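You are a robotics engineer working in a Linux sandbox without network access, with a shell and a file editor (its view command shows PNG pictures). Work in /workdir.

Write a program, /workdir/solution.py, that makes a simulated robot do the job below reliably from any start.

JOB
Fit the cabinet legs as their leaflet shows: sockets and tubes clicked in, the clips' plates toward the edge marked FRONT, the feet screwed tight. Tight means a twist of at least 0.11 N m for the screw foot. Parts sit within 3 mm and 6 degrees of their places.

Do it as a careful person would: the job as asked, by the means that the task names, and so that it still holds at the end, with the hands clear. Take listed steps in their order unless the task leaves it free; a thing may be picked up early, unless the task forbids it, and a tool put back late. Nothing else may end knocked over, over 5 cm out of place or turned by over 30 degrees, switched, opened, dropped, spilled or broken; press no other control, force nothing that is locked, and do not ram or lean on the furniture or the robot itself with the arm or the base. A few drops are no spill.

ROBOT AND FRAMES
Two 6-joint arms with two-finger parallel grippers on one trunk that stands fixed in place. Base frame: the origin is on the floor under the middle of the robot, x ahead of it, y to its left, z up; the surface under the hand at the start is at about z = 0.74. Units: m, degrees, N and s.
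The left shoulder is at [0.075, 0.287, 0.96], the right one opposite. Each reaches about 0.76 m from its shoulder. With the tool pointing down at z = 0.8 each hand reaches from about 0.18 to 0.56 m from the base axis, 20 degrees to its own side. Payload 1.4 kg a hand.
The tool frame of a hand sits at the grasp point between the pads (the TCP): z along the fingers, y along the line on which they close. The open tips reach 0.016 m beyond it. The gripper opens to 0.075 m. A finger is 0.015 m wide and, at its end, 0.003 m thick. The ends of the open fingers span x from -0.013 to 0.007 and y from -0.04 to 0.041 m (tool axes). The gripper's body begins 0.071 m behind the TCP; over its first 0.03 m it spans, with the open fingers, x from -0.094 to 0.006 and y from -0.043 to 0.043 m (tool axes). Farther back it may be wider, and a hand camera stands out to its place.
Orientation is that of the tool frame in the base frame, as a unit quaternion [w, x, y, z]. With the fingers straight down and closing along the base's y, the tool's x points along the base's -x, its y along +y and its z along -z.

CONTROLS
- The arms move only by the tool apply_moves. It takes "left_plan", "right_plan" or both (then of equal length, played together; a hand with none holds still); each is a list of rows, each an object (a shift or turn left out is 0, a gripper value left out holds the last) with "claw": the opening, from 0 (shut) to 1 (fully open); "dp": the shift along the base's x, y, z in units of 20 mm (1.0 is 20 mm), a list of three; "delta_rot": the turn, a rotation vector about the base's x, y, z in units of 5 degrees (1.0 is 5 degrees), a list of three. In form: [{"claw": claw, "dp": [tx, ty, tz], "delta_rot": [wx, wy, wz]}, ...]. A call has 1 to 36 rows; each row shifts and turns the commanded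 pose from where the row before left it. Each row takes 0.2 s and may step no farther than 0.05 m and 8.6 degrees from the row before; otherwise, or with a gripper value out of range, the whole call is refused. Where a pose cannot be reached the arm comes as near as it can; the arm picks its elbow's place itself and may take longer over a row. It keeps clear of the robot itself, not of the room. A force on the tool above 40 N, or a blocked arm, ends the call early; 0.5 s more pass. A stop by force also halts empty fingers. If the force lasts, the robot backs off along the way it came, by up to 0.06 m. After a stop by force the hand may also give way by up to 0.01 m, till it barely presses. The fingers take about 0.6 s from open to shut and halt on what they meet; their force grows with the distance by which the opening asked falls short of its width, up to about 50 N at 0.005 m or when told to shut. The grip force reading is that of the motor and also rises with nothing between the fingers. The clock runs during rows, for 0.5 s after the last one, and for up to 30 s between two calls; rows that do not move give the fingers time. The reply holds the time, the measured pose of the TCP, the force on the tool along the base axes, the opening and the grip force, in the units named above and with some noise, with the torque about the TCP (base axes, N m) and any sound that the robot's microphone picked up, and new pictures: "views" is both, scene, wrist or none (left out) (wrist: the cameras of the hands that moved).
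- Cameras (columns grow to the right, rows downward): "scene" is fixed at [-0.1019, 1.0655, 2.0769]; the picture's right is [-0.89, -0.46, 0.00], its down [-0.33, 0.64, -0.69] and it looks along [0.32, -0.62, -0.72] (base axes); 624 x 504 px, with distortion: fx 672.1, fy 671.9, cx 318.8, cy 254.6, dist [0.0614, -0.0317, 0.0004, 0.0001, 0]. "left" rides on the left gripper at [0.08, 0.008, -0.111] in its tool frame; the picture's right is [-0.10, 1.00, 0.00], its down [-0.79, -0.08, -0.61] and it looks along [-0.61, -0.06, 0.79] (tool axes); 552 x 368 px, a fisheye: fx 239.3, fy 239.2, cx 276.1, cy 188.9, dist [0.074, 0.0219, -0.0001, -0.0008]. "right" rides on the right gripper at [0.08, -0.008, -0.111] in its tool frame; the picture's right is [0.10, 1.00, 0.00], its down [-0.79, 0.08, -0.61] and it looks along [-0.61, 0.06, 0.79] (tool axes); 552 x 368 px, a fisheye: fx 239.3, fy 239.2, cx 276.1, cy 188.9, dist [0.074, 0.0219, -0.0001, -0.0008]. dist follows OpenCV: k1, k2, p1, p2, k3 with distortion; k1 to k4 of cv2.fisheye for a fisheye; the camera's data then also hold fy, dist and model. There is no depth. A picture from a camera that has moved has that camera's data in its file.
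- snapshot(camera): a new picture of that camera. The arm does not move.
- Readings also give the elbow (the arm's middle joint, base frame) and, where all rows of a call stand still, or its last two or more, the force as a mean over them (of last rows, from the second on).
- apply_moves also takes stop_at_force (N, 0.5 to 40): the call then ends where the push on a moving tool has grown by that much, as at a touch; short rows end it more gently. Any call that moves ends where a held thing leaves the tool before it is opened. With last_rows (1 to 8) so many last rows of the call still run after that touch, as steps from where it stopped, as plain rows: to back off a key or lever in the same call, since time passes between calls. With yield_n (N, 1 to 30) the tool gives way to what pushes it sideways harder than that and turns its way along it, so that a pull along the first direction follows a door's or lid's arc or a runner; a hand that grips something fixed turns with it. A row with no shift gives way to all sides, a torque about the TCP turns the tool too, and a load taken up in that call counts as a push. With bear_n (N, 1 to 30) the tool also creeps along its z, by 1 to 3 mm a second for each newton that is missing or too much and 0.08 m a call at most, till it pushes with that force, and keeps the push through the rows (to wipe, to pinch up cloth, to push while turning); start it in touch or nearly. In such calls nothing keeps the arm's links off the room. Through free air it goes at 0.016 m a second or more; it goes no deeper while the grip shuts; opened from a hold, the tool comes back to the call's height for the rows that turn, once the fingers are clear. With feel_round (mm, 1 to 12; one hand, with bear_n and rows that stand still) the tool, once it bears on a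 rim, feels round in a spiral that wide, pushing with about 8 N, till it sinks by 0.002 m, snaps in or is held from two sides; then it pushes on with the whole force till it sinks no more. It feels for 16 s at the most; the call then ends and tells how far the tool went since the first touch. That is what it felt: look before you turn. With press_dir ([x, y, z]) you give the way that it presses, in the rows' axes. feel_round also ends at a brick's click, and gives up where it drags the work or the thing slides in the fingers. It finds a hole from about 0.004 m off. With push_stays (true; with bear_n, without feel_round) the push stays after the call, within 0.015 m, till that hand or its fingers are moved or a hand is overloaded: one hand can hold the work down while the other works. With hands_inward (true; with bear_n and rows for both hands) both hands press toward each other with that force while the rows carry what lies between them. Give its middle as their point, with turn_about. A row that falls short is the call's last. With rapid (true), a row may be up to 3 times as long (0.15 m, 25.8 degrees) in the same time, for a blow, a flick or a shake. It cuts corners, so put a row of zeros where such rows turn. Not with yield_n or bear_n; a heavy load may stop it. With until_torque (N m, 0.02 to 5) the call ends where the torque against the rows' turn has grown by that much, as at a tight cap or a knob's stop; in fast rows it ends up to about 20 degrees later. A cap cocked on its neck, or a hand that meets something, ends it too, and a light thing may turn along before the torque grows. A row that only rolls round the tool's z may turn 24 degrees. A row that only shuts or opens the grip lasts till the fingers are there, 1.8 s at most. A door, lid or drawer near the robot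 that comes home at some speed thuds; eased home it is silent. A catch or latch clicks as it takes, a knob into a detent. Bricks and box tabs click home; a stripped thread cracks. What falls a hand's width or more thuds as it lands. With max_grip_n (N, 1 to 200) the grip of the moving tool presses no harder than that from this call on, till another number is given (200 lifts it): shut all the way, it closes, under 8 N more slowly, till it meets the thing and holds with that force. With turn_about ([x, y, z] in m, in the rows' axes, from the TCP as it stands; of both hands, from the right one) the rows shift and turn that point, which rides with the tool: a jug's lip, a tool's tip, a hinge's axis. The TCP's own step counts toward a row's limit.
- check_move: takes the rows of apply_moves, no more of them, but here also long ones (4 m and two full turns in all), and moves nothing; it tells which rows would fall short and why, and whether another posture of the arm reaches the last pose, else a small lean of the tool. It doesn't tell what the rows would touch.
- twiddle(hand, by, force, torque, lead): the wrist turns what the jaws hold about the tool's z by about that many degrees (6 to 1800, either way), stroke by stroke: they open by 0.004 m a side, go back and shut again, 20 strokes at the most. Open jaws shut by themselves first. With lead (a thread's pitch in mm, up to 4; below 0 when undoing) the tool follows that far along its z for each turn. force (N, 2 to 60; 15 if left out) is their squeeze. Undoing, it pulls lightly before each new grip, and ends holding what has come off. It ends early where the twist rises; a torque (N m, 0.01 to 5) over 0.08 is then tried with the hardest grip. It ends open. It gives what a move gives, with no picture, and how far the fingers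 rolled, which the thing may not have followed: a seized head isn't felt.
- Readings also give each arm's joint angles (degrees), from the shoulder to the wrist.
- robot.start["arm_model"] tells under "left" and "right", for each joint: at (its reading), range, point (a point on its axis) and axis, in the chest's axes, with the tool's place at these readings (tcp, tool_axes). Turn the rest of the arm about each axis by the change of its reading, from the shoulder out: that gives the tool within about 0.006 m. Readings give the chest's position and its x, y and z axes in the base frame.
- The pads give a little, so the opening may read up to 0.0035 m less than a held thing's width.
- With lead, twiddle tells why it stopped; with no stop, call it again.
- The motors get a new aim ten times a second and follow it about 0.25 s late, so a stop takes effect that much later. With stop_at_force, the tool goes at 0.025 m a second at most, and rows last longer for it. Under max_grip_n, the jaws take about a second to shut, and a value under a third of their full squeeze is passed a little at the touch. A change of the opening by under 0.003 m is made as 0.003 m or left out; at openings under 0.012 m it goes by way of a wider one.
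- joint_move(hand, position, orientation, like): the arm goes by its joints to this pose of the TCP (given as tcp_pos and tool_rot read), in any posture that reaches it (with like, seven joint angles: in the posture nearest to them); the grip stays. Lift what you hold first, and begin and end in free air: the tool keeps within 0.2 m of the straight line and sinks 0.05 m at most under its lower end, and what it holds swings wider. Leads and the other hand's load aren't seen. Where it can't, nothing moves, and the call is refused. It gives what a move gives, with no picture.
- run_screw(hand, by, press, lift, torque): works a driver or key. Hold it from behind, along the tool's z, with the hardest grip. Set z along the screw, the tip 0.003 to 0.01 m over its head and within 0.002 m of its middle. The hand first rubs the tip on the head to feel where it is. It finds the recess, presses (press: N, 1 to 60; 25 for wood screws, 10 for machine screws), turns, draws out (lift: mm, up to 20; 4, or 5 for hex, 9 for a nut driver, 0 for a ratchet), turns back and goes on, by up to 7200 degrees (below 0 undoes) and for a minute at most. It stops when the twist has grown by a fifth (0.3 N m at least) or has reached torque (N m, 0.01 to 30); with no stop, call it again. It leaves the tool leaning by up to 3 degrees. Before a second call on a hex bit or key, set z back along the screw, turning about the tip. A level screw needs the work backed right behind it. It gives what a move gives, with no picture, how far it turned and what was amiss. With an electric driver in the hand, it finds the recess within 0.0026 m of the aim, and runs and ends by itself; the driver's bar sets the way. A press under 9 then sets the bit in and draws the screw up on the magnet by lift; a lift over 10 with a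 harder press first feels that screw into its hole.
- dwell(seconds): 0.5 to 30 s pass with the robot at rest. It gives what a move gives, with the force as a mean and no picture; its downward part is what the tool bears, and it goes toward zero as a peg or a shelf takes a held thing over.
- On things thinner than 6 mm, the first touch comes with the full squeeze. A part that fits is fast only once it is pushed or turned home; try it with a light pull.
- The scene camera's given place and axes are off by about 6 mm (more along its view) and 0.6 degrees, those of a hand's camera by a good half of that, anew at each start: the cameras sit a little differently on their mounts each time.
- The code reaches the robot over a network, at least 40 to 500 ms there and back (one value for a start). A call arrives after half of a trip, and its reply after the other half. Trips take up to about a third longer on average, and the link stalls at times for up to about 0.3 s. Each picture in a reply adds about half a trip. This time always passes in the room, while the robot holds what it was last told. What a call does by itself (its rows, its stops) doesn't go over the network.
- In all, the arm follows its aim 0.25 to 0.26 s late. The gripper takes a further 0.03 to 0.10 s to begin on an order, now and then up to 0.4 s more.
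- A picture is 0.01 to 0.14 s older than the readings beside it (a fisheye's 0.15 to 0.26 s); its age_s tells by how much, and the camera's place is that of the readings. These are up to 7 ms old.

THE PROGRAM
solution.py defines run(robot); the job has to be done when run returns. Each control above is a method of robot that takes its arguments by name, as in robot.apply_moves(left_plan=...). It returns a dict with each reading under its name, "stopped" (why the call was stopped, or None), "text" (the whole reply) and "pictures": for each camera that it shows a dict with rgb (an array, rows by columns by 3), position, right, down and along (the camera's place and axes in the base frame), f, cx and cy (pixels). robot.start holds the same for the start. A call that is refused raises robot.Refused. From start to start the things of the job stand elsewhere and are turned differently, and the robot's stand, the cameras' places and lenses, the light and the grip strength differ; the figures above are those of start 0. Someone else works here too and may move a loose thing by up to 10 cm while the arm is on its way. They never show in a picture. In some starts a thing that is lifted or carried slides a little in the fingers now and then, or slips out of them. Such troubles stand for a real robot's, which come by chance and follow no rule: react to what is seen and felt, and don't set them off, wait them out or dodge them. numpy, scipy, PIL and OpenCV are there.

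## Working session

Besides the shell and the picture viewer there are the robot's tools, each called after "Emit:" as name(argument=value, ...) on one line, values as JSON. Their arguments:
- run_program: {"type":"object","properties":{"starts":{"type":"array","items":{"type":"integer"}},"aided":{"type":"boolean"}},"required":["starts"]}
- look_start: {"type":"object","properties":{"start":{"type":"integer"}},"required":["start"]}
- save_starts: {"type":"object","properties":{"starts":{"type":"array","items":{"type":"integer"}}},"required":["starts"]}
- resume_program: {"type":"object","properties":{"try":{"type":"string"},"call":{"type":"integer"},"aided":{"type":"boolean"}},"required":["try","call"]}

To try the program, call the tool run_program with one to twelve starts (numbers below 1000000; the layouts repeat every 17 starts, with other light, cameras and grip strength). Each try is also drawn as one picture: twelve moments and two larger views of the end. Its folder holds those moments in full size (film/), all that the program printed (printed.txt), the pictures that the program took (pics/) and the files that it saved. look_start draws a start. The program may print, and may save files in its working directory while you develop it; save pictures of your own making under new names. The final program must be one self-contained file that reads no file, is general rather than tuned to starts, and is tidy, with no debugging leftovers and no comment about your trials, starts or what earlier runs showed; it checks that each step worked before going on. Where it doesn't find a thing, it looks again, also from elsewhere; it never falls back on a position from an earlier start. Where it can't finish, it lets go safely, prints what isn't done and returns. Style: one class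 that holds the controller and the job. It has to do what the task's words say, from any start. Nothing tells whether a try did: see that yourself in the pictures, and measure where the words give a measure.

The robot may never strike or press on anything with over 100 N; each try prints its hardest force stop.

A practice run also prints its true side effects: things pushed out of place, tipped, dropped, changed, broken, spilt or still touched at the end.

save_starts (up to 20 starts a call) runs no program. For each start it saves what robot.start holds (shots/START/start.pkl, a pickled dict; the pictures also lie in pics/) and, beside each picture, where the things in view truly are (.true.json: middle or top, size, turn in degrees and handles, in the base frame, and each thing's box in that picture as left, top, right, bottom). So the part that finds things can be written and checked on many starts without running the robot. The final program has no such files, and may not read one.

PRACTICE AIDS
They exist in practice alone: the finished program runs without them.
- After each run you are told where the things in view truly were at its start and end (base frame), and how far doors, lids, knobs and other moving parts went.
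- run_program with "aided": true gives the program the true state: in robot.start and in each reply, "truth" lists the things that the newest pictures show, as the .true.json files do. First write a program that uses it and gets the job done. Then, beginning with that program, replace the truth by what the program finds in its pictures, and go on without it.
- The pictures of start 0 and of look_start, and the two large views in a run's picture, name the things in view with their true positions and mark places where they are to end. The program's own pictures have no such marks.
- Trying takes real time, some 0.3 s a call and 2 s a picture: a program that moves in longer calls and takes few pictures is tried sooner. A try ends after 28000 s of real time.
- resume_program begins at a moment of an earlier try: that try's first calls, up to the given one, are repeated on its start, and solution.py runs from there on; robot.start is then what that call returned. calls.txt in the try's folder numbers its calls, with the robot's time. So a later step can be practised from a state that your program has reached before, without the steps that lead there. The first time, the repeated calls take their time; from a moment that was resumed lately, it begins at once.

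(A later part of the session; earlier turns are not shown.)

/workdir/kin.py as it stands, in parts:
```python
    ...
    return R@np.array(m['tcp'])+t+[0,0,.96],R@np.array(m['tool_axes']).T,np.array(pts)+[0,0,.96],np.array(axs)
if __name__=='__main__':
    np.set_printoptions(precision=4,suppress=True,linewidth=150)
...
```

```bash
cd /workdir; cat > solution.py <<'E'
import os, sys, pickle, time
import numpy as np
from scipy.spatial.transform import Rotation as Rot
def q2R(q): return Rot.from_quat([q[1],q[2],q[3],q[0]]).as_matrix()
DOWN=np.diag([-1.,1,-1])
def run(robot):
    print(os.getcwd(), os.path.exists('/workdir/kin.py'), [a for a in dir(robot) if not a.startswith('_')])
    log=[]
    st=[robot.start]
    def call(name,**k):
        r=getattr(robot,name)(**k); log.append((name,k,r))
        if 'left_tcp_pos' in r: st[0]=r
        return r
    def go(h,p,R,n=None,**k):
        p0=np.array(st[0][h+'_tcp_pos']);R0=q2R(st[0][h+'_tool_rot'])
        d=np.array(p)-p0;w=Rot.from_matrix(R@R0.T).as_rotvec(degrees=True)
        n=n or int(max(np.linalg.norm(d)/.03,np.linalg.norm(w)/7))+1
        r=call('apply_moves',**{h+'_plan':[dict(dp=list(d/n/.02),delta_rot=list(w/n/5))]*n},**k)
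        print(h,np.round(p,4),'->',r[h+'_tcp_pos'],np.round(Rot.from_matrix(q2R(r[h+'_tool_rot'])@R.T).as_rotvec(degrees=True),2),r[h+'_force'],r['stopped'],r['time_s'])
        return r
    def still(h,n=2):
        r=call('apply_moves',**{h+'_plan':[{}]*n});print('still',r[h+'_tcp_pos'],r[h+'_force'],r['time_s'])
    r=go('left',[.35,.1,.95],DOWN);print(r['text']);print(r.keys())
    for i in range(3): still('left')
    for i in range(4):
        r=call('apply_moves',left_plan=[dict(dp=[.05,0,0])]);print('x+1',r['left_tcp_pos'],r['left_force'])
    for i in range(6):
        r=call('apply_moves',left_plan=[dict(dp=[-.05,0,0])]);print('x-1',r['left_tcp_pos'],r['left_force'])
    for i in range(6):
        r=call('apply_moves',left_plan=[dict(dp=[0,0.05,0])]);print('y+1',r['left_tcp_pos'],r['left_force'])
    for i in range(6):
        r=call('apply_moves',left_plan=[dict(dp=[0,0,-0.05])]);print('z-1',r['left_tcp_pos'],r['left_force'])
    r=call('snapshot',camera='left');print(r['text'],r.keys())
    r=call('check_move',left_plan=[dict(dp=[15,0,0])]);print(r)
    for p in ([.33,.05,.88],[.40,.08,.84],[.3,.25,.9],[.40,.28,.9],[.48,.28,.88]):
        go('left',p,DOWN);call('snapshot',camera='left')
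    go('left',[.3,.3,.96],DOWN)
    for p in ([.3,-.3,.95],[.33,-.1,.88],[.45,-.3,.86],[.3,-.3,.84]):
        go('right',p,DOWN);call('snapshot',camera='right')
    pickle.dump(log,open('log.pkl','wb'))
E
```

```text
(no output)
```

Emit:
run_program(starts=[0], aided=true)

```text
start 0: the program ran to its end; ended at 41 s after 47 calls; force stops 0; side effects: none; picture: runs/002_start0/film.png
truly, at the start (base frame, m): cabinet floor panel middle [0.422, -0.001, 0.749], turned -101.0 degrees; plinth clip middle [0.289, 0.318, 0.751], turned 157.0 degrees; plinth clip middle [0.277, 0.241, 0.751], turned -96.0 degrees; leg socket middle [0.58, 0.339, 0.759], turned -115.0 degrees; leg tube middle [0.445, 0.237, 0.782], turned -73.0 degrees; screw foot middle [0.278, -0.299, 0.759], turned -65.0 degrees; leg socket middle [0.634, -0.274, 0.759], turned -96.0 degrees; leg tube middle [0.454, 0.308, 0.782], turned -85.0 degrees; screw foot middle [0.537, -0.353, 0.759], turned 65.0 degrees; leg socket middle [0.568, 0.247, 0.759], turned -81.0 degrees; leg tube middle [0.373, 0.271, 0.782], turned -88.0 degrees; screw foot middle [0.549, -0.438, 0.759], turned -87.0 degrees; leg socket middle [0.521, -0.259, 0.759], turned 128.0 degrees; leg tube middle [0.368, 0.341, 0.782], turned -71.0 degrees; screw foot middle [0.418, -0.415, 0.759], turned 55.0 degrees; green lever breaker middle [0.375, -0.49, 0.778], turned -93.0 degrees
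truly, at the end (base frame, m): cabinet floor panel middle [0.422, -0.001, 0.749], turned -101.0 degrees; plinth clip middle [0.289, 0.318, 0.751], turned 157.0 degrees; plinth clip middle [0.277, 0.241, 0.751], turned -96.0 degrees; leg socket middle [0.58, 0.339, 0.759], turned -115.0 degrees; leg tube middle [0.445, 0.237, 0.782], turned -73.0 degrees; screw foot middle [0.278, -0.299, 0.759], turned -65.0 degrees; leg socket middle [0.634, -0.274, 0.759], turned -96.0 degrees; leg tube middle [0.454, 0.308, 0.782], turned -85.0 degrees; screw foot middle [0.537, -0.353, 0.759], turned 65.0 degrees; leg socket middle [0.568, 0.247, 0.759], turned -81.0 degrees; leg tube middle [0.373, 0.271, 0.782], turned -88.0 degrees; screw foot middle [0.549, -0.438, 0.759], turned -87.0 degrees; leg socket middle [0.521, -0.259, 0.759], turned 128.0 degrees; leg tube middle [0.368, 0.341, 0.782], turned -71.0 degrees; thick pine block middle [0.395, -0.28, 0.753], turned -90.0 degrees; green lever breaker middle [0.375, -0.49, 0.778], turned -93.0 degrees
0.048, 0.038], 'yaw': -65.0, 'tilt': 0, 'foot_top_z': [0.74, 0.778]}, {'name': 'leg socket', 'centre': [0.634, -0.274, 0.759], 'size': [0.058, 0.058, 0.038], 'yaw': -96.0, 'tilt': 0, 'foot_top_z': [0.74, 0.778]}, {'name': 'leg tube', 'centre': [0.454, 0.308, 0.782], 'size': [0.032, 0.032, 0.085], 'yaw': -85.0, 'tilt': 0, 'foot_top_z': [0.74, 0.825]}, {'name': 'screw foot', 'centre': [0.537, -0.353, 0.759], 'size': [0.048, 0.048, 0.038], 'yaw': 65.0, 'tilt': 0, 'foot_top_z': [0.74, 0.778]}, {'name': 'leg socket', 'centre': [0.568, 0.247, 0.759], 'size': [0.058, 0.058, 0.038], 'yaw': -81.0, 'tilt': 0, 'foot_top_z': [0.74, 0.778]}, {'name': 'leg tube', 'centre': [0.373, 0.271, 0.782], 'size': [0.032, 0.032, 0.085], 'yaw': -88.0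, 'tilt': 0, 'foot_top_z': [0.74, 0.825]}, {'name': 'screw foot', 'centre': [0.549, -0.438, 0.759], 'size': [0.048, 0.048, 0.038], 'yaw': -87.0, 'tilt': 0, 'foot_top_z': [0.74, 0.778]}, {'name': 'leg socket', 'centre': [0.521, -0.259, 0.759], 'size': [0.058, 0.058, 0.038], 'yaw': 128.0, 'tilt': 0, 'foot_top_z': [0.74, 0.778]}, {'name': 'leg tube', 'centre': [0.368, 0.341, 0.782], 'size': [0.032, 0.032, 0.085], 'yaw': -71.0, 'tilt': 0, 'foot_top_z': [0.74, 0.825]}, {'name': 'screw foot', 'centre': [0.418, -0.415, 0.759], 'size': [0.048, 0.048, 0.038], 'yaw': 55.0, 'tilt': 0, 'foot_top_z': [0.74, 0.778]}, {'name': 'green lever breaker', 'centre': [0.375, -0.49, 0.778], 'size': [0.018, 0.082, 0.076], 'yaw': -93.0, 'tilt': 0, 'foot_top_z': [0.74, 0.816]}], 'pictures': {}}
left [0.33 0.05 0.88] -> [0.3279, 0.0524, 0.8821] [ 0.    0.46 -1.26] [-0.1, 0.6, 2.3] None 23.6
left [0.4  0.08 0.84] -> [0.4011, 0.0775, 0.839] [-0.11 -0.46  1.95] [-5.5, 3.4, -0.5] None 25.0
left [0.3  0.25 0.9 ] -> [0.304, 0.249, 0.8974] [ 0.34 -0.57  0.11] [3.9, -0.5, 0.6] None 27.1
left [0.4  0.28 0.9 ] -> [0.4008, 0.2819, 0.901] [ 0.46 -0.8  -0.34] [-6.6, -0.5, -0.2] None 28.8
left [0.48 0.28 0.88] -> [0.4824, 0.2793, 0.88] [-0.23 -0.57 -0.69] [-7.3, -0.5, -0.8] None 30.1
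left [0.3  0.3  0.96] -> [0.2986, 0.3001, 0.9596] [-0.11  1.03  0.34] [3.2, -0.2, 1.7] None 32.3
right [ 0.3  -0.3   0.95] -> [0.2965, -0.3019, 0.952] [0.11 0.57 1.15] [-0.1, -0.2, 2.2] None 34.1
right [ 0.33 -0.1   0.88] -> [0.3309, -0.0997, 0.8795] [ 0.23 -0.11  0.  ] [-4.4, -2.5, 0.0] None 36.4
right [ 0.45 -0.3   0.86] -> [0.4545, -0.2975, 0.8591] [-0.34 -1.37 -2.18] [-6.8, -0.8, -0.9] None 38.8
right [ 0.3  -0.3   0.84] -> [0.2945, -0.302, 0.8398] [-0.34  1.95  0.23] [3.2, 0.9, 0.0] None 40.7
```

```bash
cd /workdir; ls runs runs/002_start0 runs/002_start0/pics; cut -c1-330 runs/002_start0/printed.txt | head -70; head -5 runs/002_start0/calls.txt | cut -c1-300
```

```text
runs:
002_start0

runs/002_start0:
calls.txt
film
film.png
log.pkl
pics
printed.txt
solution.py

runs/002_start0/pics:
000_left.json
000_left.png
000_right.json
000_right.png
000_scene.json
000_scene.png
031_left.json
031_left.png
034_left.json
034_left.png
036_left.json
036_left.png
038_left.json
038_left.png
041_left.json
041_left.png
043_left.json
043_left.png
047_right.json
047_right.png
049_right.json
049_right.png
052_right.json
052_right.png
054_right.json
054_right.png
/workdir/runs/002_start0 True ['Refused', 'start']
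left [0.35 0.1  0.95] -> [0.3463, 0.101, 0.9513] [-0.11  0.46  0.8 ] [-5.7, 2.6, -2.0] None 1.4
time_s: 1.4
left_tcp_pos: [0.3463, 0.101, 0.9513]
left_tool_rot: [-0.004, -0.007, 1.0, -0.001]
left_force: [-5.7, 2.6, -2.0]
left_torque: [-0.04, 0.06, 0.08]
left_finger_gap: 0.075
left_gripper_force: 0.1
left_joint angles: [30.9, 25.7, 0.0, 79.6, 75.0, 89.7, 31.7]
left_elbow: [0.1751, 0.2311, 1.1981]
right_tcp_pos: [0.2626, -0.4574, 1.0173]
right_tool_rot: [-0.001, 0.005, 1.0, -0.005]
right_force: [0.7, -0.4, -0.3]
right_torque: [0.05, -0.01, 0.04]
right_finger_gap: 0.075
right_gripper_force: 0.1
right_joint angles: [-32.3, 4.7, 0.0, 91.2, 83.8, 90.6, -31.7]
right_elbow: [0.095, -0.3219, 1.2231]
left joints allow a turn about the tool's z of: [150.0, -90.0]
chest position: [-0.0001, 0.0001, 0.96]
chest axes: [[1.0, 0.0, 0.0], [0.0, 1.0, 0.0], [0.0, 0.0, 1.0]]
dict_keys(['stopped', 'text', 'time_s', 'left_tcp_pos', 'left_tool_rot', 'left_force', 'left_torque', 'left_finger_gap', 'left_gripper_force', 'left_joint angles', 'left_elbow', 'right_tcp_pos', 'right_tool_rot', 'right_force', 'right_torque', 'right_finger_gap', 'right_gripper_force', 'right_joint angles', 'right_elbow', "left 
still [0.3474, 0.1008, 0.951] [-5.6, 3.2, -2.4] 2.4
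still [0.3475, 0.1008, 0.951] [-5.2, 3.4, -2.2] 3.4
still [0.3475, 0.1007, 0.951] [-4.8, 2.9, -2.0] 4.4
x+1 [0.3486, 0.0999, 0.9507] [-7.1, 2.7, -2.5]
x+1 [0.3492, 0.1005, 0.9506] [-6.4, 3.8, -1.8]
x+1 [0.3517, 0.0999, 0.9506] [-6.5, 3.6, -1.7]
x+1 [0.3533, 0.099, 0.9511] [-7.2, 3.2, -1.6]
x-1 [0.3531, 0.099, 0.951] [0.7, -1.1, 1.6]
x-1 [0.3523, 0.0992, 0.9502] [2.4, -2.7, 2.1]
x-1 [0.3511, 0.0995, 0.9496] [5.6, -3.2, 1.9]
x-1 [0.3503, 0.0996, 0.9494] [7.0, -2.5, 0.8]
x-1 [0.3479, 0.1006, 0.9485] [6.2, -3.7, 1.1]
x-1 [0.3467, 0.101, 0.9484] [7.2, -3.8, 1.3]
y+1 [0.3467, 0.101, 0.9484] [6.1, -4.0, 1.3]
y+1 [0.3471, 0.1023, 0.9488] [4.9, -3.1, 2.3]
y+1 [0.3464, 0.1029, 0.9487] [7.1, -4.9, 1.5]
y+1 [0.3466, 0.1034, 0.9488] [6.3, -4.5, 0.6]
y+1 [0.3464, 0.1051, 0.9489] [6.2, -4.0, 1.4]
y+1 [0.3467, 0.1058, 0.9487] [5.9, -4.7, -0.5]
z-1 [0.346, 0.1063, 0.9482] [6.0, -5.0, 1.1]
z-1 [0.3465, 0.1064, 0.9477] [4.3, -2.8, 1.7]
z-1 [0.3463, 0.106, 0.9466] [3.7, -2.0, 1.5]
z-1 [0.3464, 0.1059, 0.9463] [5.2, -3.2, 2.4]
z-1 [0.3466, 0.1059, 0.9454] [3.6, -3.3, 2.1]
z-1 [0.3472, 0.1058, 0.9447] [2.9, -1.7, 2.3]
taken dict_keys(['stopped', 'text', 'taken', 'truth', 'pictures'])
{'stopped': None, 'text': 'left hand would fall short: row 1 (row 1: joint 4 at its end (1 is at the shoulder); short by 0.206 m and 0.0 degrees; no clear posture reaches the last pose from here)', 'left hand would fall short': 'row 1 (row 1: joint 4 at its end (1 is at the shoulder); short by 0.206 m and 0.0 degrees; no clear p
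left [0.33 0.05 0.88] -> [0.3279, 0.0524, 0.8821] [ 0.    0.46 -1.26] [-0.1, 0.6, 2.3] None 23.6
left [0.4  0.08 0.84] -> [0.4011, 0.0775, 0.839] [-0.11 -0.46  1.95] [-5.5, 3.4, -0.5] None 25.0
left [0.3  0.25 0.9 ] -> [0.304, 0.249, 0.8974] [ 0.34 -0.57  0.11] [3.9, -0.5, 0.6] None 27.1
left [0.4  0.28 0.9 ] -> [0.4008, 0.2819, 0.901] [ 0.46 -0.8  -0.34] [-6.6, -0.5, -0.2] None 28.8
left [0.48 0.28 0.88] -> [0.4824, 0.2793, 0.88] [-0.23 -0.57 -0.69] [-7.3, -0.5, -0.8] None 30.1
left [0.3  0.3  0.96] -> [0.2986, 0.3001, 0.9596] [-0.11  1.03  0.34] [3.2, -0.2, 1.7] None 32.3
right [ 0.3  -0.3   0.95] -> [0.2965, -0.3019, 0.952] [0.11 0.57 1.15] [-0.1, -0.2, 2.2] None 34.1
right [ 0.33 -0.1   0.88] -> [0.3309, -0.0997, 0.8795] [ 0.23 -0.11  0.  ] [-4.4, -2.5, 0.0] None 36.4
right [ 0.45 -0.3   0.86] -> [0.4545, -0.2975, 0.8591] [-0.34 -1.37 -2.18] [-6.8, -0.8, -0.9] None 38.8
right [ 0.3  -0.3   0.84] -> [0.2945, -0.302, 0.8398] [-0.34  1.95  0.23] [3.2, 0.9, 0.0] None 40.7
1 1.4 s apply_moves
2 2.4 s apply_moves
3 3.4 s apply_moves
4 4.4 s apply_moves
5 5.2 s apply_moves
```

```bash
cd /workdir; cat > mont.py <<'E'
import cv2,sys,numpy as np
def mont(files,out,cols=3,scale=1.0,gamma=1.0):
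    ims=[]
    for f in files:
        im=cv2.imread(f) if isinstance(f,str) else f
        if gamma!=1: im=(255*(im/255.)**gamma).astype(np.uint8)
        im=cv2.resize(im,None,fx=scale,fy=scale,interpolation=cv2.INTER_CUBIC if scale>1 else cv2.INTER_AREA)
        if isinstance(f,str): cv2.putText(im,f.split('/')[-1][:-4],(3,14),0,.5,(0,255,255),1)
        ims.append(im)
    h=max(i.shape[0] for i in ims);w=max(i.shape[1] for i in ims)
    rows=(len(ims)+cols-1)//cols
    o=np.zeros((rows*h,min(cols,len(ims))*w,3),np.uint8)
    for k,i in enumerate(ims): o[k//cols*h:k//cols*h+i.shape[0],k%cols*w:k%cols*w+i.shape[1]]=i
    cv2.imwrite(out,o)
if __name__=='__main__':
    mont(sys.argv[4:],'/workdir/pics/m.png',int(sys.argv[1]),float(sys.argv[2]),float(sys.argv[3]))
E
cd runs/002_start0/pics; python3 /workdir/mont.py 3 1 0.8 034_left.png 036_left.png 038_left.png 041_left.png 043_left.png 047_right.png 049_right.png 052_right.png 054_right.png
```

```text
(no output)
```

View /workdir/pics/m.png

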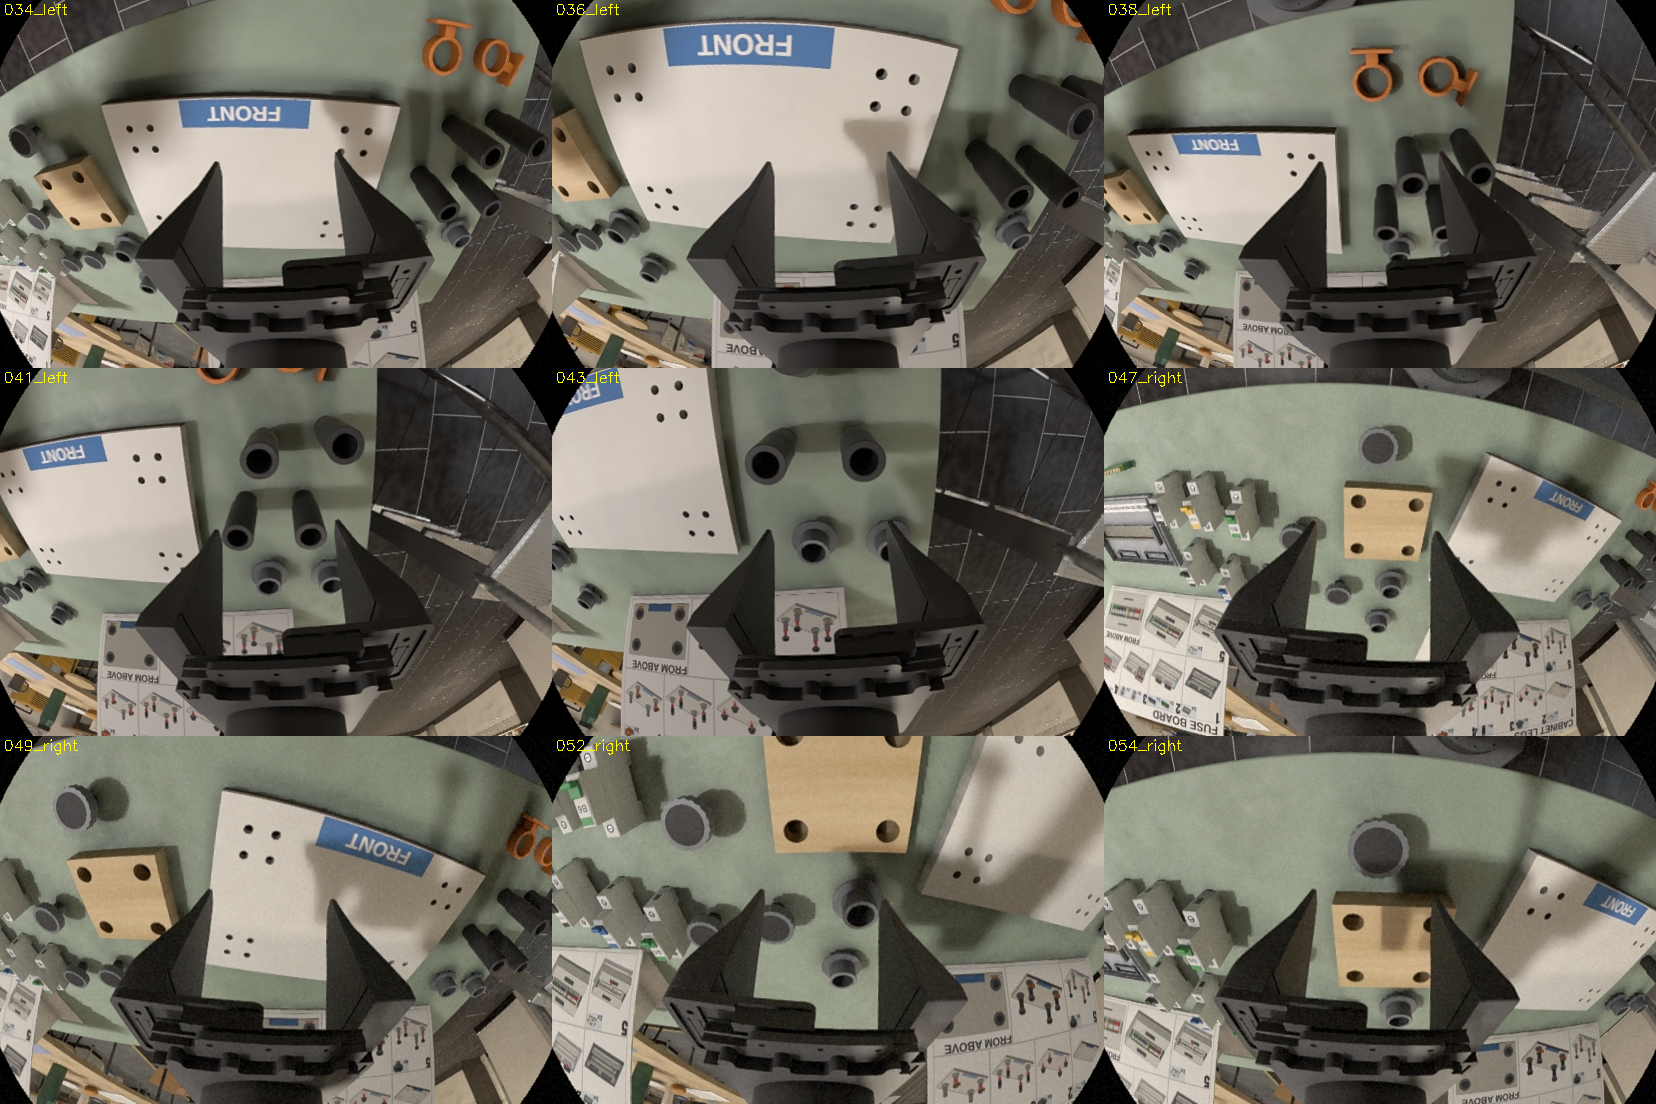

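```bash
cd /workdir; cat > lib.py <<'E'
import numpy as np, pickle, cv2
from scipy.spatial.transform import Rotation as Rot
np.set_printoptions(precision=4,suppress=True,linewidth=160)
def rv(v): return Rot.from_rotvec(v).as_matrix()
def lg(R): return Rot.from_matrix(R).as_rotvec()
def q2R(q): return Rot.from_quat([q[1],q[2],q[3],q[0]]).as_matrix()
def Rz(a): c,s=np.cos(a),np.sin(a); return np.array([[c,-s,0],[s,c,0],[0,0,1.]])
def Ry(a): c,s=np.cos(a),np.sin(a); return np.array([[c,0,s],[0,1,0],[-s,0,c]])
def Rx(a): c,s=np.cos(a),np.sin(a); return np.array([[1,0,0],[0,c,-s],[0,s,c]])
DOWN=np.diag([-1.,1,-1]); D=np.pi/180
Y0={'left':.3,'right':-.3}
LO=np.array([-148,-88,2,-88,2,-118])*D;HI=np.array([148,118,175,88,178,118])*D
def fk(h,q,full=False):
    R1=Rz(q[0]);p0=np.array([.06,Y0[h],.96]);p1=p0+R1@[.02,0,0]
    R2=R1@Ry(q[1]);p2=p1+R2@[0,0,.264]
    R3=R2@Ry(q[2]-np.pi/2);p3=p2+R3@[.245,0,.06]
    R4=R3@Ry(q[3]-np.pi/2);p4=p3+R4@[0,0,-.0739]
    R5=R4@Rx(np.pi/2-q[4]);R6=R5@Rz(-q[5])@DOWN
    p=p4+R6@[.044,0,.1664]
    if full: return p,R6,np.array([p0,p1,p2,p3,p4,p4]),np.array([[0,0,1],R1[:,1],R1[:,1],R1[:,1],-R4[:,0],R6[:,2]])
    return p,R6
def ik(h,p,R):
    W=p-R@[.044,0,.1664];q1=np.arctan2(W[1]-Y0[h],W[0]-.06)
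    M=Rz(-q1)@R@DOWN;w=Rz(-q1)@(W-[.06,Y0[h],.96])-[.02,0,0]
    pitch=np.arctan2(M[0,2],M[2,2]);q5=np.pi/2+np.arcsin(M[1,2]);q6=-np.arctan2(M[1,0],M[1,1])
    j=w+.0739*np.array([np.sin(pitch),0,np.cos(pitch)])
    a,b=.264,np.hypot(.245,.06);d=np.hypot(j[0],j[2])
    c=(d*d-a*a-b*b)/(2*a*b)
    if abs(c)>1: return None
    e=np.arccos(c);q3=e+np.arctan2(.06,.245)
    q2=np.arctan2(j[0],j[2])-np.arctan2(b*np.sin(e),a+b*np.cos(e))
    return np.array([q1,q2,q3,pitch+np.pi-q2-q3,q5,q6])
def ok(q,m=3): return q is not None and (q>LO+m*D).all() and (q<HI-m*D).all() and q[2]>22*D
def canon(h,a):
    q=np.array([a[0],a[1],a[3],a[4],a[5],a[6]])*D
    if h=='left': q[0]*=-1;q[4]=np.pi-q[4];q[5]*=-1
    return q
def campose(c): return np.array(c['position'],float),np.array([c['right'],c['down'],c['along']],float).T
def proj(c,X):
    X=np.asarray(X,float);k=c['dist']
    if c['model']=='fisheye':
        r=np.hypot(X[...,0],X[...,1])+1e-12;t=np.arctan2(r,X[...,2]);t2=t*t
        s=t*(1+t2*(k[0]+t2*(k[1]+t2*(k[2]+t2*k[3]))))/r
        x,y=X[...,0]*s,X[...,1]*s
    else:
        a,b=X[...,0]/X[...,2],X[...,1]/X[...,2];r2=a*a+b*b;s=1+r2*(k[0]+r2*(k[1]+r2*k[4]))
        x=a*s+2*k[2]*a*b+k[3]*(r2+2*a*a);y=b*s+k[2]*(r2+2*b*b)+2*k[3]*a*b
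    return np.stack([c['f']*x+c['cx'],c['fy']*y+c['cy']],-1)
def ray(c,uv):
    uv=np.asarray(uv,float);k=c['dist'];x=(uv[...,0]-c['cx'])/c['f'];y=(uv[...,1]-c['cy'])/c['fy']
    if c['model']=='fisheye':
        d=np.hypot(x,y)+1e-12;t=d.copy()
        for _ in range(8):
            t2=t*t;t=t-(t*(1+t2*(k[0]+t2*(k[1]+t2*(k[2]+t2*k[3]))))-d)/(1+t2*(3*k[0]+t2*(5*k[1]+t2*(7*k[2]+9*t2*k[3]))))
        return np.stack([x/d*np.sin(t),y/d*np.sin(t),np.cos(t)],-1)
    a,b=x,y
    for _ in range(8):
        r2=a*a+b*b;s=1+r2*(k[0]+r2*(k[1]+r2*k[4]));a,b=(x-2*k[2]*a*b-k[3]*(r2+2*a*a))/s,(y-k[2]*(r2+2*b*b)-2*k[3]*a*b)/s
    v=np.stack([a,b,np.ones_like(a)],-1);return v/np.linalg.norm(v,axis=-1,keepdims=True)
class Dev:
    def __init__(s,robot):
        s.robot=robot;s.r=robot.start;s.log=[('start',{},robot.start)];s.truth=list(robot.start.get('truth',[]))
        s.cmd={h:s.pose(h) for h in Y0}
    def pose(s,h): return np.array(s.r[h+'_tcp_pos']),q2R(s.r[h+'_tool_rot'])
    def call(s,name,**k):
        r=getattr(s.robot,name)(**k);s.log.append((name,k,r))
        if 'left_tcp_pos' in r: s.r=r
        return r
    def go(s,h,p,R=None,step=.035,rot=7.,tail=0,claw=None,quiet=True,**k):
        p0,R0=s.cmd[h];p=np.array(p,float);R=R0 if R is None else R
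        d=p-p0;w=lg(R@R0.T)/D
        n=int(max(np.linalg.norm(d)/step,np.linalg.norm(w)/rot))+1
        rows=[dict(dp=list(d/n/.02),delta_rot=list(w/n/5)) for _ in range(n)]+[{} for _ in range(tail)]
        if claw is not None:
            for x in rows: x['claw']=claw
        while rows:
            r=s.call('apply_moves',**{h+'_plan':rows[:36]},**k);rows=rows[36:]
            if r['stopped']: break
        s.cmd[h]=s.pose(h) if r['stopped'] else (p,R)
        if not quiet or r['stopped']: s.show(h,p,R)
        return r
    def goq(s,h,p,R,tail=0,**k):
        p0,R0=s.cmd[h];q0=ik(h,p0,R0);q1=ik(h,np.array(p,float),R)
        n=int(max(np.linalg.norm(p-p0)/.035,np.abs(q1-q0).max()/(6*D),np.linalg.norm(lg(R@R0.T))/(6*D)))+1
        while True:
            rows=[];a,A=p0,R0
            for i in range(1,n+1):
                b,B=fk(h,q0+(q1-q0)*i/n);rows.append(dict(dp=list((b-a)/.02),delta_rot=list(lg(B@A.T)/D/5)));a,A=b,B
            if max(np.linalg.norm(x['dp']) for x in rows)<2.4 and max(np.linalg.norm(x['delta_rot']) for x in rows)<1.7: break
            n+=1
        rows+=[{}]*tail
        while rows:
            r=s.call('apply_moves',**{h+'_plan':rows[:36]},**(k if len(rows)<=36 else {}));rows=rows[36:]
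            if r['stopped']: break
        s.cmd[h]=s.pose(h) if r['stopped'] else (np.array(p,float),R)
        if r['stopped']: s.show(h,p,R)
        return r
    def show(s,h,p=None,R=None,tag=''):
        r=s.r
        if p is None: p,R=s.cmd[h]
        a,A=s.pose(h)
        std=('time_s','chest','left_','right_','left joints','right joints')
        extra=[l for l in r['text'].split('\n') if not l.startswith(std) and not l.startswith('truth')]
        print(tag,len(s.log)-1,h,a,'err',((a-p)*1000).round(1),(lg(A@R.T)/D).round(1),'F',r[h+'_force'],'T',r[h+'_torque'],'gap',r[h+'_finger_gap'],r[h+'_gripper_force'],r['time_s'],extra)
    def snap(s,c): return s.call('snapshot',camera=c)['pictures'][c]
    def save(s): pickle.dump(s.log,open('log.pkl','wb'))
if __name__=='__main__':
    for i in range(3):
        s=pickle.load(open(f'shots/{i}/start.pkl','rb'))
        for h in Y0:
            q=canon(h,s[h+'_joint angles']);p,R=fk(h,q);print(p-s[h+'_tcp_pos'],lg(R@q2R(s[h+'_tool_rot']).T)/D,(ik(h,p,R)-q)/D)
    q=np.array([.3,.4,1.2,.7,1.1,.9]);print(ik('left',*fk('left',q))-q)
E
python3 lib.py
cat > solution.py <<'E'
import sys;sys.path.insert(0,'/workdir')
from lib import *
def run(robot):
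    d=Dev(robot);rng=np.random.default_rng(int(abs(robot.start['left_tcp_pos'][0])*1e4))
    P=[t for t in d.truth if 'panel' in t['name']][0];c=np.array(P['centre'])
    print(P)
    for h,sg in (('left',1),('right',-1)):
        o='right' if h=='left' else 'left'
        d.goq(o,np.array([.25,-sg*.52,.98]),Rz(-sg*.7)@DOWN)
        n=0
        while n<45:
            p=np.array([rng.uniform(.2,c[0]+.05),c[1]+sg*rng.uniform(0,.33),rng.uniform(.87,.98)])
            R=rv([rng.normal()*.25,rng.normal()*.25,0])@Rz(rng.uniform(-2.5,2.5))@DOWN
            q=ik(h,p,R)
            if not ok(q,6): continue
            cam=p+R@[.08,0,-.111];ax=R@[-.5,0,.86];v=c-cam
            if v@ax/np.linalg.norm(v)<.72: continue
            pts=np.array([p+R@x for x in ([-.094,.05,-.07],[-.094,-.05,-.07],[.1,0,-.11],[-.094,0,-.2])])
            if pts[:,0].max()>c[0]+.15 or pts[:,0].min()<.16 or pts[:,2].min()<.87: continue
            q0=ik(h,*d.cmd[h])
            if min(fk(h,q0+(q-q0)*t)[0][2] for t in np.linspace(0,1,9))<.86: continue
            d.goq(h,p,R,tail=2,views='wrist');d.show(h);n+=1
    d.save()
E
```

```text
[ 0.0001  0.0005 -0.    ] [ 0.0088 -0.0436  0.0718] [ 0. -0.  0. -0.  0.  0.]
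[-0.0001 -0.0001  0.0001] [-0.0951 -0.0507 -0.0283] [-0.  0. -0.  0.  0. -0.]
[ 0.0004  0.0001 -0.0001] [-0.0133 -0.148  -0.025 ] [ 0. -0.  0. -0.  0.  0.]
[ 0.     -0.0002  0.0001] [0.0759 0.0441 0.058 ] [-0. -0.  0.  0.  0. -0.]
[ 0.0001 -0.0003  0.0001] [-0.0544 -0.128  -0.0251] [ 0.  0.  0. -0.  0.  0.]
[-0.0001 -0.0002  0.0001] [-0.0224 -0.0159  0.0426] [ 0. -0. -0.  0.  0. -0.]
[ 0.  0. -0.  0.  0.  0.]
```

Emit:
run_program(starts=[0,8,13], aided=true)

```text
start 0: the program ran to its end; ended at 390 s after 92 calls; force stops 0; side effects: none; picture: runs/003_start0/film.png
truly, at the start (base frame, m): cabinet floor panel middle [0.422, -0.001, 0.749], turned -101.0 degrees; plinth clip middle [0.289, 0.318, 0.751], turned 157.0 degrees; plinth clip middle [0.277, 0.241, 0.751], turned -96.0 degrees; leg socket middle [0.58, 0.339, 0.759], turned -115.0 degrees; leg tube middle [0.445, 0.237, 0.782], turned -73.0 degrees; screw foot middle [0.278, -0.299, 0.759], turned -65.0 degrees; leg socket middle [0.634, -0.274, 0.759], turned -96.0 degrees; leg tube middle [0.454, 0.308, 0.782], turned -85.0 degrees; screw foot middle [0.537, -0.353, 0.759], turned 65.0 degrees; leg socket middle [0.568, 0.247, 0.759], turned -81.0 degrees; leg tube middle [0.373, 0.271, 0.782], turned -88.0 degrees; screw foot middle [0.549, -0.438, 0.759], turned -87.0 degrees; leg socket middle [0.521, -0.259, 0.759], turned 128.0 degrees; leg tube middle [0.368, 0.341, 0.782], turned -71.0 degrees; screw foot middle [0.418, -0.415, 0.759], turned 55.0 degrees; green lever breaker middle [0.375, -0.49, 0.778], turned -93.0 degrees
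truly, at the end (base frame, m): cabinet floor panel middle [0.422, -0.001, 0.749], turned -101.0 degrees; plinth clip middle [0.289, 0.318, 0.751], turned 157.0 degrees; plinth clip middle [0.277, 0.241, 0.751], turned -96.0 degrees; leg socket middle [0.58, 0.339, 0.759], turned -115.0 degrees; leg tube middle [0.445, 0.237, 0.782], turned -73.0 degrees; screw foot middle [0.278, -0.299, 0.759], turned -65.0 degrees; leg socket middle [0.634, -0.274, 0.759], turned -96.0 degrees; leg tube middle [0.454, 0.308, 0.782], turned -85.0 degrees; screw foot middle [0.537, -0.353, 0.759], turned 65.0 degrees; leg socket middle [0.568, 0.247, 0.759], turned -81.0 degrees; leg tube middle [0.373, 0.271, 0.782], turned -88.0 degrees; leg socket middle [0.521, -0.259, 0.759], turned 128.0 degrees; leg tube middle [0.368, 0.341, 0.782], turned -71.0 degrees; thick pine block middle [0.395, -0.28, 0.753], turned -90.0 degrees; green lever breaker middle [0.375, -0.49, 0.778], turned -93.0 degrees
gap 0.075 0.1 316.7 []
 75 right [ 0.4264 -0.027   0.8951] err [-1.6  1.8  0.4] [ 0.5 -0.2 -0.6] F [-7.7, -6.9, -1.0] T [0.1, 0.0, -0.02] gap 0.075 0.0 320.2 []
 76 right [ 0.2301 -0.1993  0.9748] err [-1.5  0.7 -1.1] [-0.   0.9  0.7] F [1.7, 1.8, 2.7] T [0.0, 0.1, 0.08] gap 0.075 0.0 323.7 []
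 77 right [ 0.4229 -0.1355  0.8713] err [-1.3 -1.5  0.7] [-0.7 -0.3 -0.7] F [-3.5, -2.1, 0.6] T [-0.05, 0.0, -0.05] gap 0.075 0.1 326.5 []
 78 right [ 0.3813 -0.0869  0.98  ] err [ 1.9 -0.9  0.1] [-0.6 -0.7  0.7] F [-8.0, -3.2, -3.3] T [-0.04, -0.12, 0.07] gap 0.075 0.1 330.4 []
 79 right [ 0.313  -0.2347  0.9023] err [-1.9  1.4 -0.5] [-0.1  0.5 -0.5] F [5.0, 2.1, 0.9] T [0.02, 0.07, -0.07] gap 0.075 0.0 333.8 []
 80 right [ 0.4402 -0.2072  0.9346] err [-1.8 -1.9  1.4] [-0.7  0.3  0.3] F [-1.3, -0.3, 0.4] T [-0.08, 0.03, 0.01] gap 0.075 0.1 337.3 []
 81 right [ 0.3357 -0.1854  0.9278] err [ 1.3  1.9 -0.3] [0.5 0.1 0.5] F [6.3, 2.4, 0.3] T [0.08, -0.03, 0.1] gap 0.075 0.0 339.2 []
 82 right [ 0.3838 -0.0714  0.8844] err [-1.3 -0.2  0.5] [ 0.4  0.6 -0.7] F [0.3, 0.4, 1.7] T [0.01, 0.1, -0.08] gap 0.075 0.0 343.0 []
 83 right [ 0.4049 -0.0883  0.9439] err [ 0.   2.1 -1.1] [0.3 0.5 0.7] F [-0.8, 0.2, -2.9] T [0.05, 0.0, 0.09] gap 0.075 0.1 350.1 []
 84 right [ 0.3552 -0.0437  0.9168] err [ 1.8 -0.4  0.5] [-0.6 -0.4 -0.7] F [-5.1, -3.6, -1.9] T [-0.02, -0.07, -0.06] gap 0.075 0.1 355.2 []
 85 right [ 0.3264 -0.2967  0.9651] err [ 0.2  3.2 -0.5] [ 0.4 -0.1 -0.8] F [3.6, 0.4, 1.4] T [0.08, -0.03, -0.08] gap 0.075 0.1 358.0 []
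 86 right [ 0.2566 -0.0889  0.9511] err [-1.6  0.5  0.5] [0.2 0.7 0.4] F [1.8, -0.8, -0.8] T [0.0, 0.11, 0.11] gap 0.075 0.1 364.7 []
 87 right [ 0.4684 -0.2293  0.9528] err [-2.2 -1.   0.8] [-0.7  0.5 -1. ] F [-5.7, -0.7, -2.1] T [-0.03, 0.11, -0.07] gap 0.075 0.1 369.6 []
 88 right [ 0.4074 -0.2613  0.9329] err [-1.6 -0.8 -1.1] [-0.6  0.4 -0.7] F [4.7, 0.6, 1.0] T [-0.06, 0.08, -0.05] gap 0.075 0.1 373.2 []
 89 right [ 0.4128 -0.2357  0.9102] err [-1.9  2.2 -0.3] [0.  0.5 0.7] F [-1.6, -0.4, 0.1] T [0.05, 0.04, 0.06] gap 0.075 0.1 374.9 []
 90 right [ 0.3    -0.0957  0.9042] err [-0.4 -1.6 -1.8] [-0.8  0.3  0.5] F [2.8, 0.9, 0.6] T [-0.15, 0.02, 0.04] gap 0.075 0.1 381.5 []
 91 right [ 0.2478 -0.2572  0.927 ] err [-0.6  2.1 -1.3] [ 0.2 -0.2 -0.7] F [-2.8, -2.0, -1.7] T [0.12, -0.02, -0.08] gap 0.075 0.1 387.4 []
 92 right [ 0.2924 -0.0852  0.9153] err [-1.1 -2.4  0. ] [-0.8 -0.4  0.5] F [-3.9, -4.3, -1.0] T [-0.08, 0.01, 0.05] gap 0.075 0.1 389.8 []

start 8: the program ran to its end; ended at 328 s after 94 calls; force stops 0; side effects: none; picture: runs/003_start8/film.png
truly, at the start (base frame, m): cabinet floor panel middle [0.364, -0.15, 0.749], turned -90.0 degrees; plinth clip middle [0.231, 0.191, 0.751], turned -26.0 degrees; plinth clip middle [0.219, 0.082, 0.751], turned 86.0 degrees; leg socket middle [0.59, 0.181, 0.759], turned -108.0 degrees; leg tube middle [0.4, 0.059, 0.782], turned -54.0 degrees; screw foot middle [0.474, -0.52, 0.759], turned -97.0 degrees; leg socket middle [0.611, -0.453, 0.759], turned 121.0 degrees; leg tube middle [0.407, 0.13, 0.782], turned -82.0 degrees; screw foot middle [0.206, -0.53, 0.759], turned 26.0 degrees; leg socket middle [0.477, 0.112, 0.759], turned -70.0 degrees; leg tube middle [0.29, 0.058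, 0.782], turned -84.0 degrees; screw foot middle [0.202, -0.245, 0.759], turned 19.0 degrees; leg socket middle [0.532, -0.36, 0.759], turned -86.0 degrees; leg tube middle [0.31, 0.165, 0.782], turned -65.0 degrees; screw foot middle [0.288, -0.558, 0.759], turned 59.0 degrees; thick pine block middle [0.345, -0.43, 0.753], turned -90.0 degrees
truly, at the end (base frame, m): cabinet floor panel middle [0.364, -0.15, 0.749], turned -90.0 degrees; plinth clip middle [0.231, 0.191, 0.751], turned -26.0 degrees; plinth clip middle [0.219, 0.082, 0.751], turned 86.0 degrees; leg socket middle [0.59, 0.181, 0.759], turned -108.0 degrees; leg tube middle [0.4, 0.059, 0.782], turned -54.0 degrees; screw foot middle [0.474, -0.52, 0.759], turned -97.0 degrees; leg socket middle [0.611, -0.453, 0.759], turned 121.0 degrees; leg tube middle [0.407, 0.13, 0.782], turned -82.0 degrees; screw foot middle [0.206, -0.53, 0.759], turned 26.0 degrees; leg socket middle [0.477, 0.112, 0.759], turned -70.0 degrees; leg tube middle [0.29, 0.058, 0.782], turned -84.0 degrees; screw foot middle [0.202, -0.245, 0.759], turned 19.0 degrees; leg socket middle [0.532, -0.36, 0.759], turned -86.0 degrees; leg tube middle [0.31, 0.165, 0.782], turned -65.0 degrees; screw foot middle [0.288, -0.558, 0.759], turned 59.0 degrees; thick pine block middle [0.345, -0.43, 0.753], turned -90.0 degrees
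8.9 []
 77 right [ 0.3187 -0.3151  0.8934] err [ 0.8 -2.6 -1.2] [-0.8 -0.6  0.6] F [-3.5, 0.5, 1.3] T [-0.07, -0.05, 0.01] gap 0.0749 0.1 274.3 []
 78 right [ 0.2246 -0.1717  0.9435] err [-1.5  0.3  0.7] [0.3 0.5 0.3] F [3.4, 1.8, 1.7] T [0.02, 0.07, 0.07] gap 0.0749 0.2 278.9 []
 79 right [ 0.3378 -0.2949  0.892 ] err [ 0.2 -1.6  0.4] [-0.8 -0.1 -0.2] F [-5.8, 1.0, -0.5] T [-0.12, -0.02, -0.04] gap 0.0749 0.0 284.0 []
 80 right [ 0.3897 -0.2086  0.9033] err [-0.   1.8  1.4] [ 0.3 -0.2 -0.6] F [2.9, 0.5, 1.4] T [0.07, 0.04, -0.03] gap 0.0749 0.2 287.0 []
 81 right [ 0.3554 -0.1801  0.8952] err [-2.5 -0.1  0.1] [-0.   0.8  0.3] F [4.9, 0.6, 0.9] T [0.0, 0.09, 0.07] gap 0.0749 0.0 289.7 []
 82 right [ 0.2847 -0.4132  0.9408] err [ 0.6 -4.3 -0.8] [-0.3  0.8 -0.6] F [2.6, -1.6, -0.5] T [-0.07, 0.05, -0.06] gap 0.0749 0.1 292.9 []
 83 right [ 0.3465 -0.342   0.8914] err [2.  1.1 0.8] [ 0.4 -0.6  0.4] F [-4.9, 0.1, -0.6] T [0.05, -0.06, 0.04] gap 0.0749 0.2 295.4 []
 84 right [ 0.3666 -0.1647  0.947 ] err [ 0.4 -1.1  1.6] [-0.3 -0.5 -0. ] F [-6.4, -2.9, -1.6] T [-0.03, -0.07, 0.03] gap 0.0749 0.1 297.6 []
 85 right [ 0.4023 -0.2559  0.9199] err [-2.3  1.4  1.7] [0.5 0.6 0.4] F [-0.9, -0.4, 0.2] T [0.06, 0.08, 0.06] gap 0.0749 0.1 300.1 []
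 86 right [ 0.3976 -0.4169  0.9078] err [ 1.8  1.2 -0.1] [ 0.3 -1.2 -0.8] F [0.0, 0.6, 0.8] T [0.06, -0.08, -0.07] gap 0.0749 0.0 304.1 []
 87 right [ 0.3816 -0.465   0.8702] err [-1.5 -1.8 -0.1] [-0.2  0.8 -0.2] F [3.9, -2.5, -1.8] T [-0.07, 0.08, 0.02] gap 0.0749 0.0 306.3 []
 88 right [ 0.3103 -0.1839  0.904 ] err [ 1.3 -4.2  0.5] [-0.4 -0.9  0.4] F [-2.9, -0.7, -0.1] T [-0.06, -0.08, 0.07] gap 0.0749 0.0 309.8 []
 89 right [ 0.2179 -0.4081  0.9745] err [-0.6  2.6 -0.1] [ 0.8  0.3 -0.7] F [3.0, -0.3, 2.3] T [0.11, 0.03, -0.05] gap 0.0749 0.0 313.8 []
 90 right [ 0.3382 -0.4334  0.8805] err [-0.9  1.1  0.8] [ 0.5 -0.1  0.3] F [-5.9, 1.6, 0.2] T [0.08, 0.01, 0.05] gap 0.0749 0.2 316.2 []
 91 right [ 0.3405 -0.3773  0.8937] err [-0.1  1.4 -0.9] [0.6 0.6 0.1] F [5.8, 0.2, -0.3] T [0.1, 0.02, 0.04] gap 0.0749 0.2 318.3 []
 92 right [ 0.3028 -0.3052  0.9556] err [1.2 0.4 0.2] [ 0.8 -0.1  0.3] F [4.5, 1.0, 1.2] T [0.09, 0.01, 0.04] gap 0.0749 0.0 320.1 []
 93 right [ 0.2822 -0.2649  0.8967] err [ 0.5 -2.6 -0.2] [-0.5 -0.6  0.5] F [-4.1, 1.0, -0.9] T [-0.07, -0.06, 0.06] gap 0.0749 0.1 324.2 []
 94 right [ 0.331  -0.407   0.9736] err [ 1.8  0.5 -2. ] [ 0.7 -0.3 -0.7] F [2.1, 0.0, -2.1] T [0.05, -0.09, -0.04] gap 0.0749 0.0 327.8 []

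start 13: the program ran to its end; ended at 386 s after 93 calls; force stops 0; side effects: none; picture: runs/003_start13/film.png
truly, at the start (base frame, m): cabinet floor panel middle [0.384, 0.011, 0.749], turned -91.0 degrees; plinth clip middle [0.297, 0.349, 0.751], turned -66.0 degrees; plinth clip middle [0.27, 0.27, 0.751], turned -84.0 degrees; leg socket middle [0.58, 0.336, 0.759], turned -99.0 degrees; leg tube middle [0.564, 0.128, 0.782], turned -57.0 degrees; screw foot middle [0.27, -0.328, 0.759], turned 169.0 degrees; leg socket middle [0.625, -0.418, 0.759], turned 155.0 degrees; leg tube middle [0.457, 0.239, 0.782], turned -72.0 degrees; screw foot middle [0.653, -0.299, 0.759], turned 108.0 degrees; leg socket middle [0.551, 0.235, 0.759], turned -91.0 degrees; leg tube middle [0.37, 0.263, 0.782], turned -55.0 degrees; screw foot middle [0.353, -0.426, 0.759], turned 122.0 degrees; leg socket middle [0.536, -0.217, 0.759], turned -74.0 degrees; leg tube middle [0.421, 0.335, 0.782], turned -70.0 degrees; screw foot middle [0.528, -0.295, 0.759], turned -98.0 degrees; thick pine block middle [0.395, -0.28, 0.753], turned -90.0 degrees
truly, at the end (base frame, m): cabinet floor panel middle [0.384, 0.011, 0.749], turned -91.0 degrees; plinth clip middle [0.297, 0.349, 0.751], turned -66.0 degrees; plinth clip middle [0.27, 0.27, 0.751], turned -84.0 degrees; leg socket middle [0.58, 0.336, 0.759], turned -99.0 degrees; leg tube middle [0.564, 0.128, 0.782], turned -57.0 degrees; screw foot middle [0.27, -0.328, 0.759], turned 169.0 degrees; leg socket middle [0.625, -0.418, 0.759], turned 155.0 degrees; leg tube middle [0.457, 0.239, 0.782], turned -72.0 degrees; screw foot middle [0.653, -0.299, 0.759], turned 108.0 degrees;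 leg socket middle [0.551, 0.235, 0.759], turned -91.0 degrees; leg tube middle [0.37, 0.263, 0.782], turned -55.0 degrees; screw foot middle [0.353, -0.426, 0.759], turned 122.0 degrees; leg socket middle [0.536, -0.217, 0.759], turned -74.0 degrees; leg tube middle [0.421, 0.335, 0.782], turned -70.0 degrees; screw foot middle [0.528, -0.295, 0.759], turned -98.0 degrees; thick pine block middle [0.395, -0.28, 0.753], turned -90.0 degrees
ap 0.075 0.1 319.3 []
 76 right [ 0.2787 -0.0496  0.9384] err [-2.9 -3.4  1.2] [-0.3 -0.  -0.6] F [-4.1, -4.1, -1.5] T [-0.07, 0.0, -0.05] gap 0.075 0.0 323.6 []
 77 right [ 0.2836 -0.1137  0.9576] err [ 0.9 -0.1  0.8] [-0.1 -0.2 -0.5] F [1.9, 2.0, 0.8] T [-0.02, -0.04, -0.01] gap 0.075 0.1 328.1 []
 78 right [ 0.409  -0.3063  0.9082] err [-4.4 -0.6  1.7] [-0.2 -0.   0.7] F [-1.5, -0.4, -0.8] T [0.0, 0.03, 0.06] gap 0.075 0.1 333.2 []
 79 right [ 0.2928 -0.0696  0.9335] err [-1.6  2.4  1.2] [ 0.2 -0.1  0.6] F [3.7, 1.4, -0.5] T [0.06, -0.05, 0.08] gap 0.075 0.0 338.3 []
 80 right [ 0.3472 -0.198   0.9721] err [-0.5 -1.2  0.4] [-0.6 -0.4 -0.5] F [-6.8, 0.3, -1.9] T [-0.05, -0.04, -0.05] gap 0.075 0.1 342.5 []
 81 right [ 0.3973 -0.2757  0.9694] err [-1.  -0.3  2.6] [ 0.3 -0.6  0.4] F [-5.4, 2.0, -1.2] T [0.03, -0.05, 0.06] gap 0.075 0.0 345.0 []
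 82 right [ 0.3815 -0.2716  0.9708] err [-4.1  1.1 -0.3] [ 0.7  0.6 -0.3] F [2.5, 1.8, 0.7] T [0.06, 0.07, -0.08] gap 0.075 0.1 350.3 []
 83 right [ 0.2781 -0.031   0.9621] err [ 0.6 -1.7  1.9] [-0.1 -0.8  0.4] F [-2.6, -4.5, -0.5] T [-0.02, -0.07, 0.07] gap 0.075 0.0 355.8 []
 84 right [ 0.3798 -0.2456  0.9477] err [-3.  -0.9  0.2] [-0.1  0.6 -0.6] F [4.9, 2.3, 1.0] T [-0.04, 0.03, -0.06] gap 0.075 0.1 362.1 []
 85 right [ 0.3006 -0.0168  0.9134] err [-0.8 -3.1  1.2] [-0.3 -0.2  0.5] F [-4.3, -5.2, -1.1] T [-0.09, 0.0, 0.04] gap 0.075 0.0 364.9 []
 86 right [ 0.3674 -0.1972  0.912 ] err [0.2 1.7 1.3] [ 0.6 -0.2  0.7] F [-5.6, -2.1, -1.3] T [0.05, -0.04, 0.09] gap 0.075 0.1 367.8 []
 87 right [0.3604 0.0031 0.9029] err [0.4 2.  1.1] [0.7 0.  0.8] F [-5.9, -8.1, -1.3] T [0.06, -0.02, 0.07] gap 0.075 0.0 370.7 []
 88 right [ 0.3559 -0.053   0.9456] err [-3.1 -0.4 -0.4] [ 0.1  0.8 -0.7] F [4.3, 3.4, 0.4] T [-0.03, 0.09, -0.05] gap 0.075 0.1 373.8 []
 89 right [ 0.2861 -0.092   0.9493] err [-1.   1.8 -0.3] [ 0.7  0.  -0.5] F [1.7, 5.3, 1.1] T [0.09, 0.03, -0.07] gap 0.075 0.0 375.5 []
 90 right [ 0.4081 -0.317   0.8933] err [-3.  -1.6  0.6] [ 0.1  0.8 -0.5] F [5.4, 0.0, 0.3] T [-0.03, 0.12, -0.08] gap 0.075 0.1 378.6 []
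 91 right [ 0.2646 -0.1035  0.9314] err [2.3 0.1 0.2] [ 0.1 -1.   0.7] F [-3.0, -1.4, -1.6] T [0.0, -0.1, 0.07] gap 0.075 0.2 381.6 []
 92 right [ 0.2222 -0.1402  0.8955] err [-1.2 -0.8 -0. ] [0.1 0.4 0.6] F [3.8, 1.6, 0.5] T [-0.01, 0.1, 0.03] gap 0.075 0.1 383.7 []
 93 right [ 0.2079 -0.1536  0.9331] err [-0.  -1.  -0.3] [ 0.1 -1.   0.7] F [-3.9, -0.9, -1.7] T [0.0, -0.04, 0.07] gap 0.075 0.0 386.0 []
```

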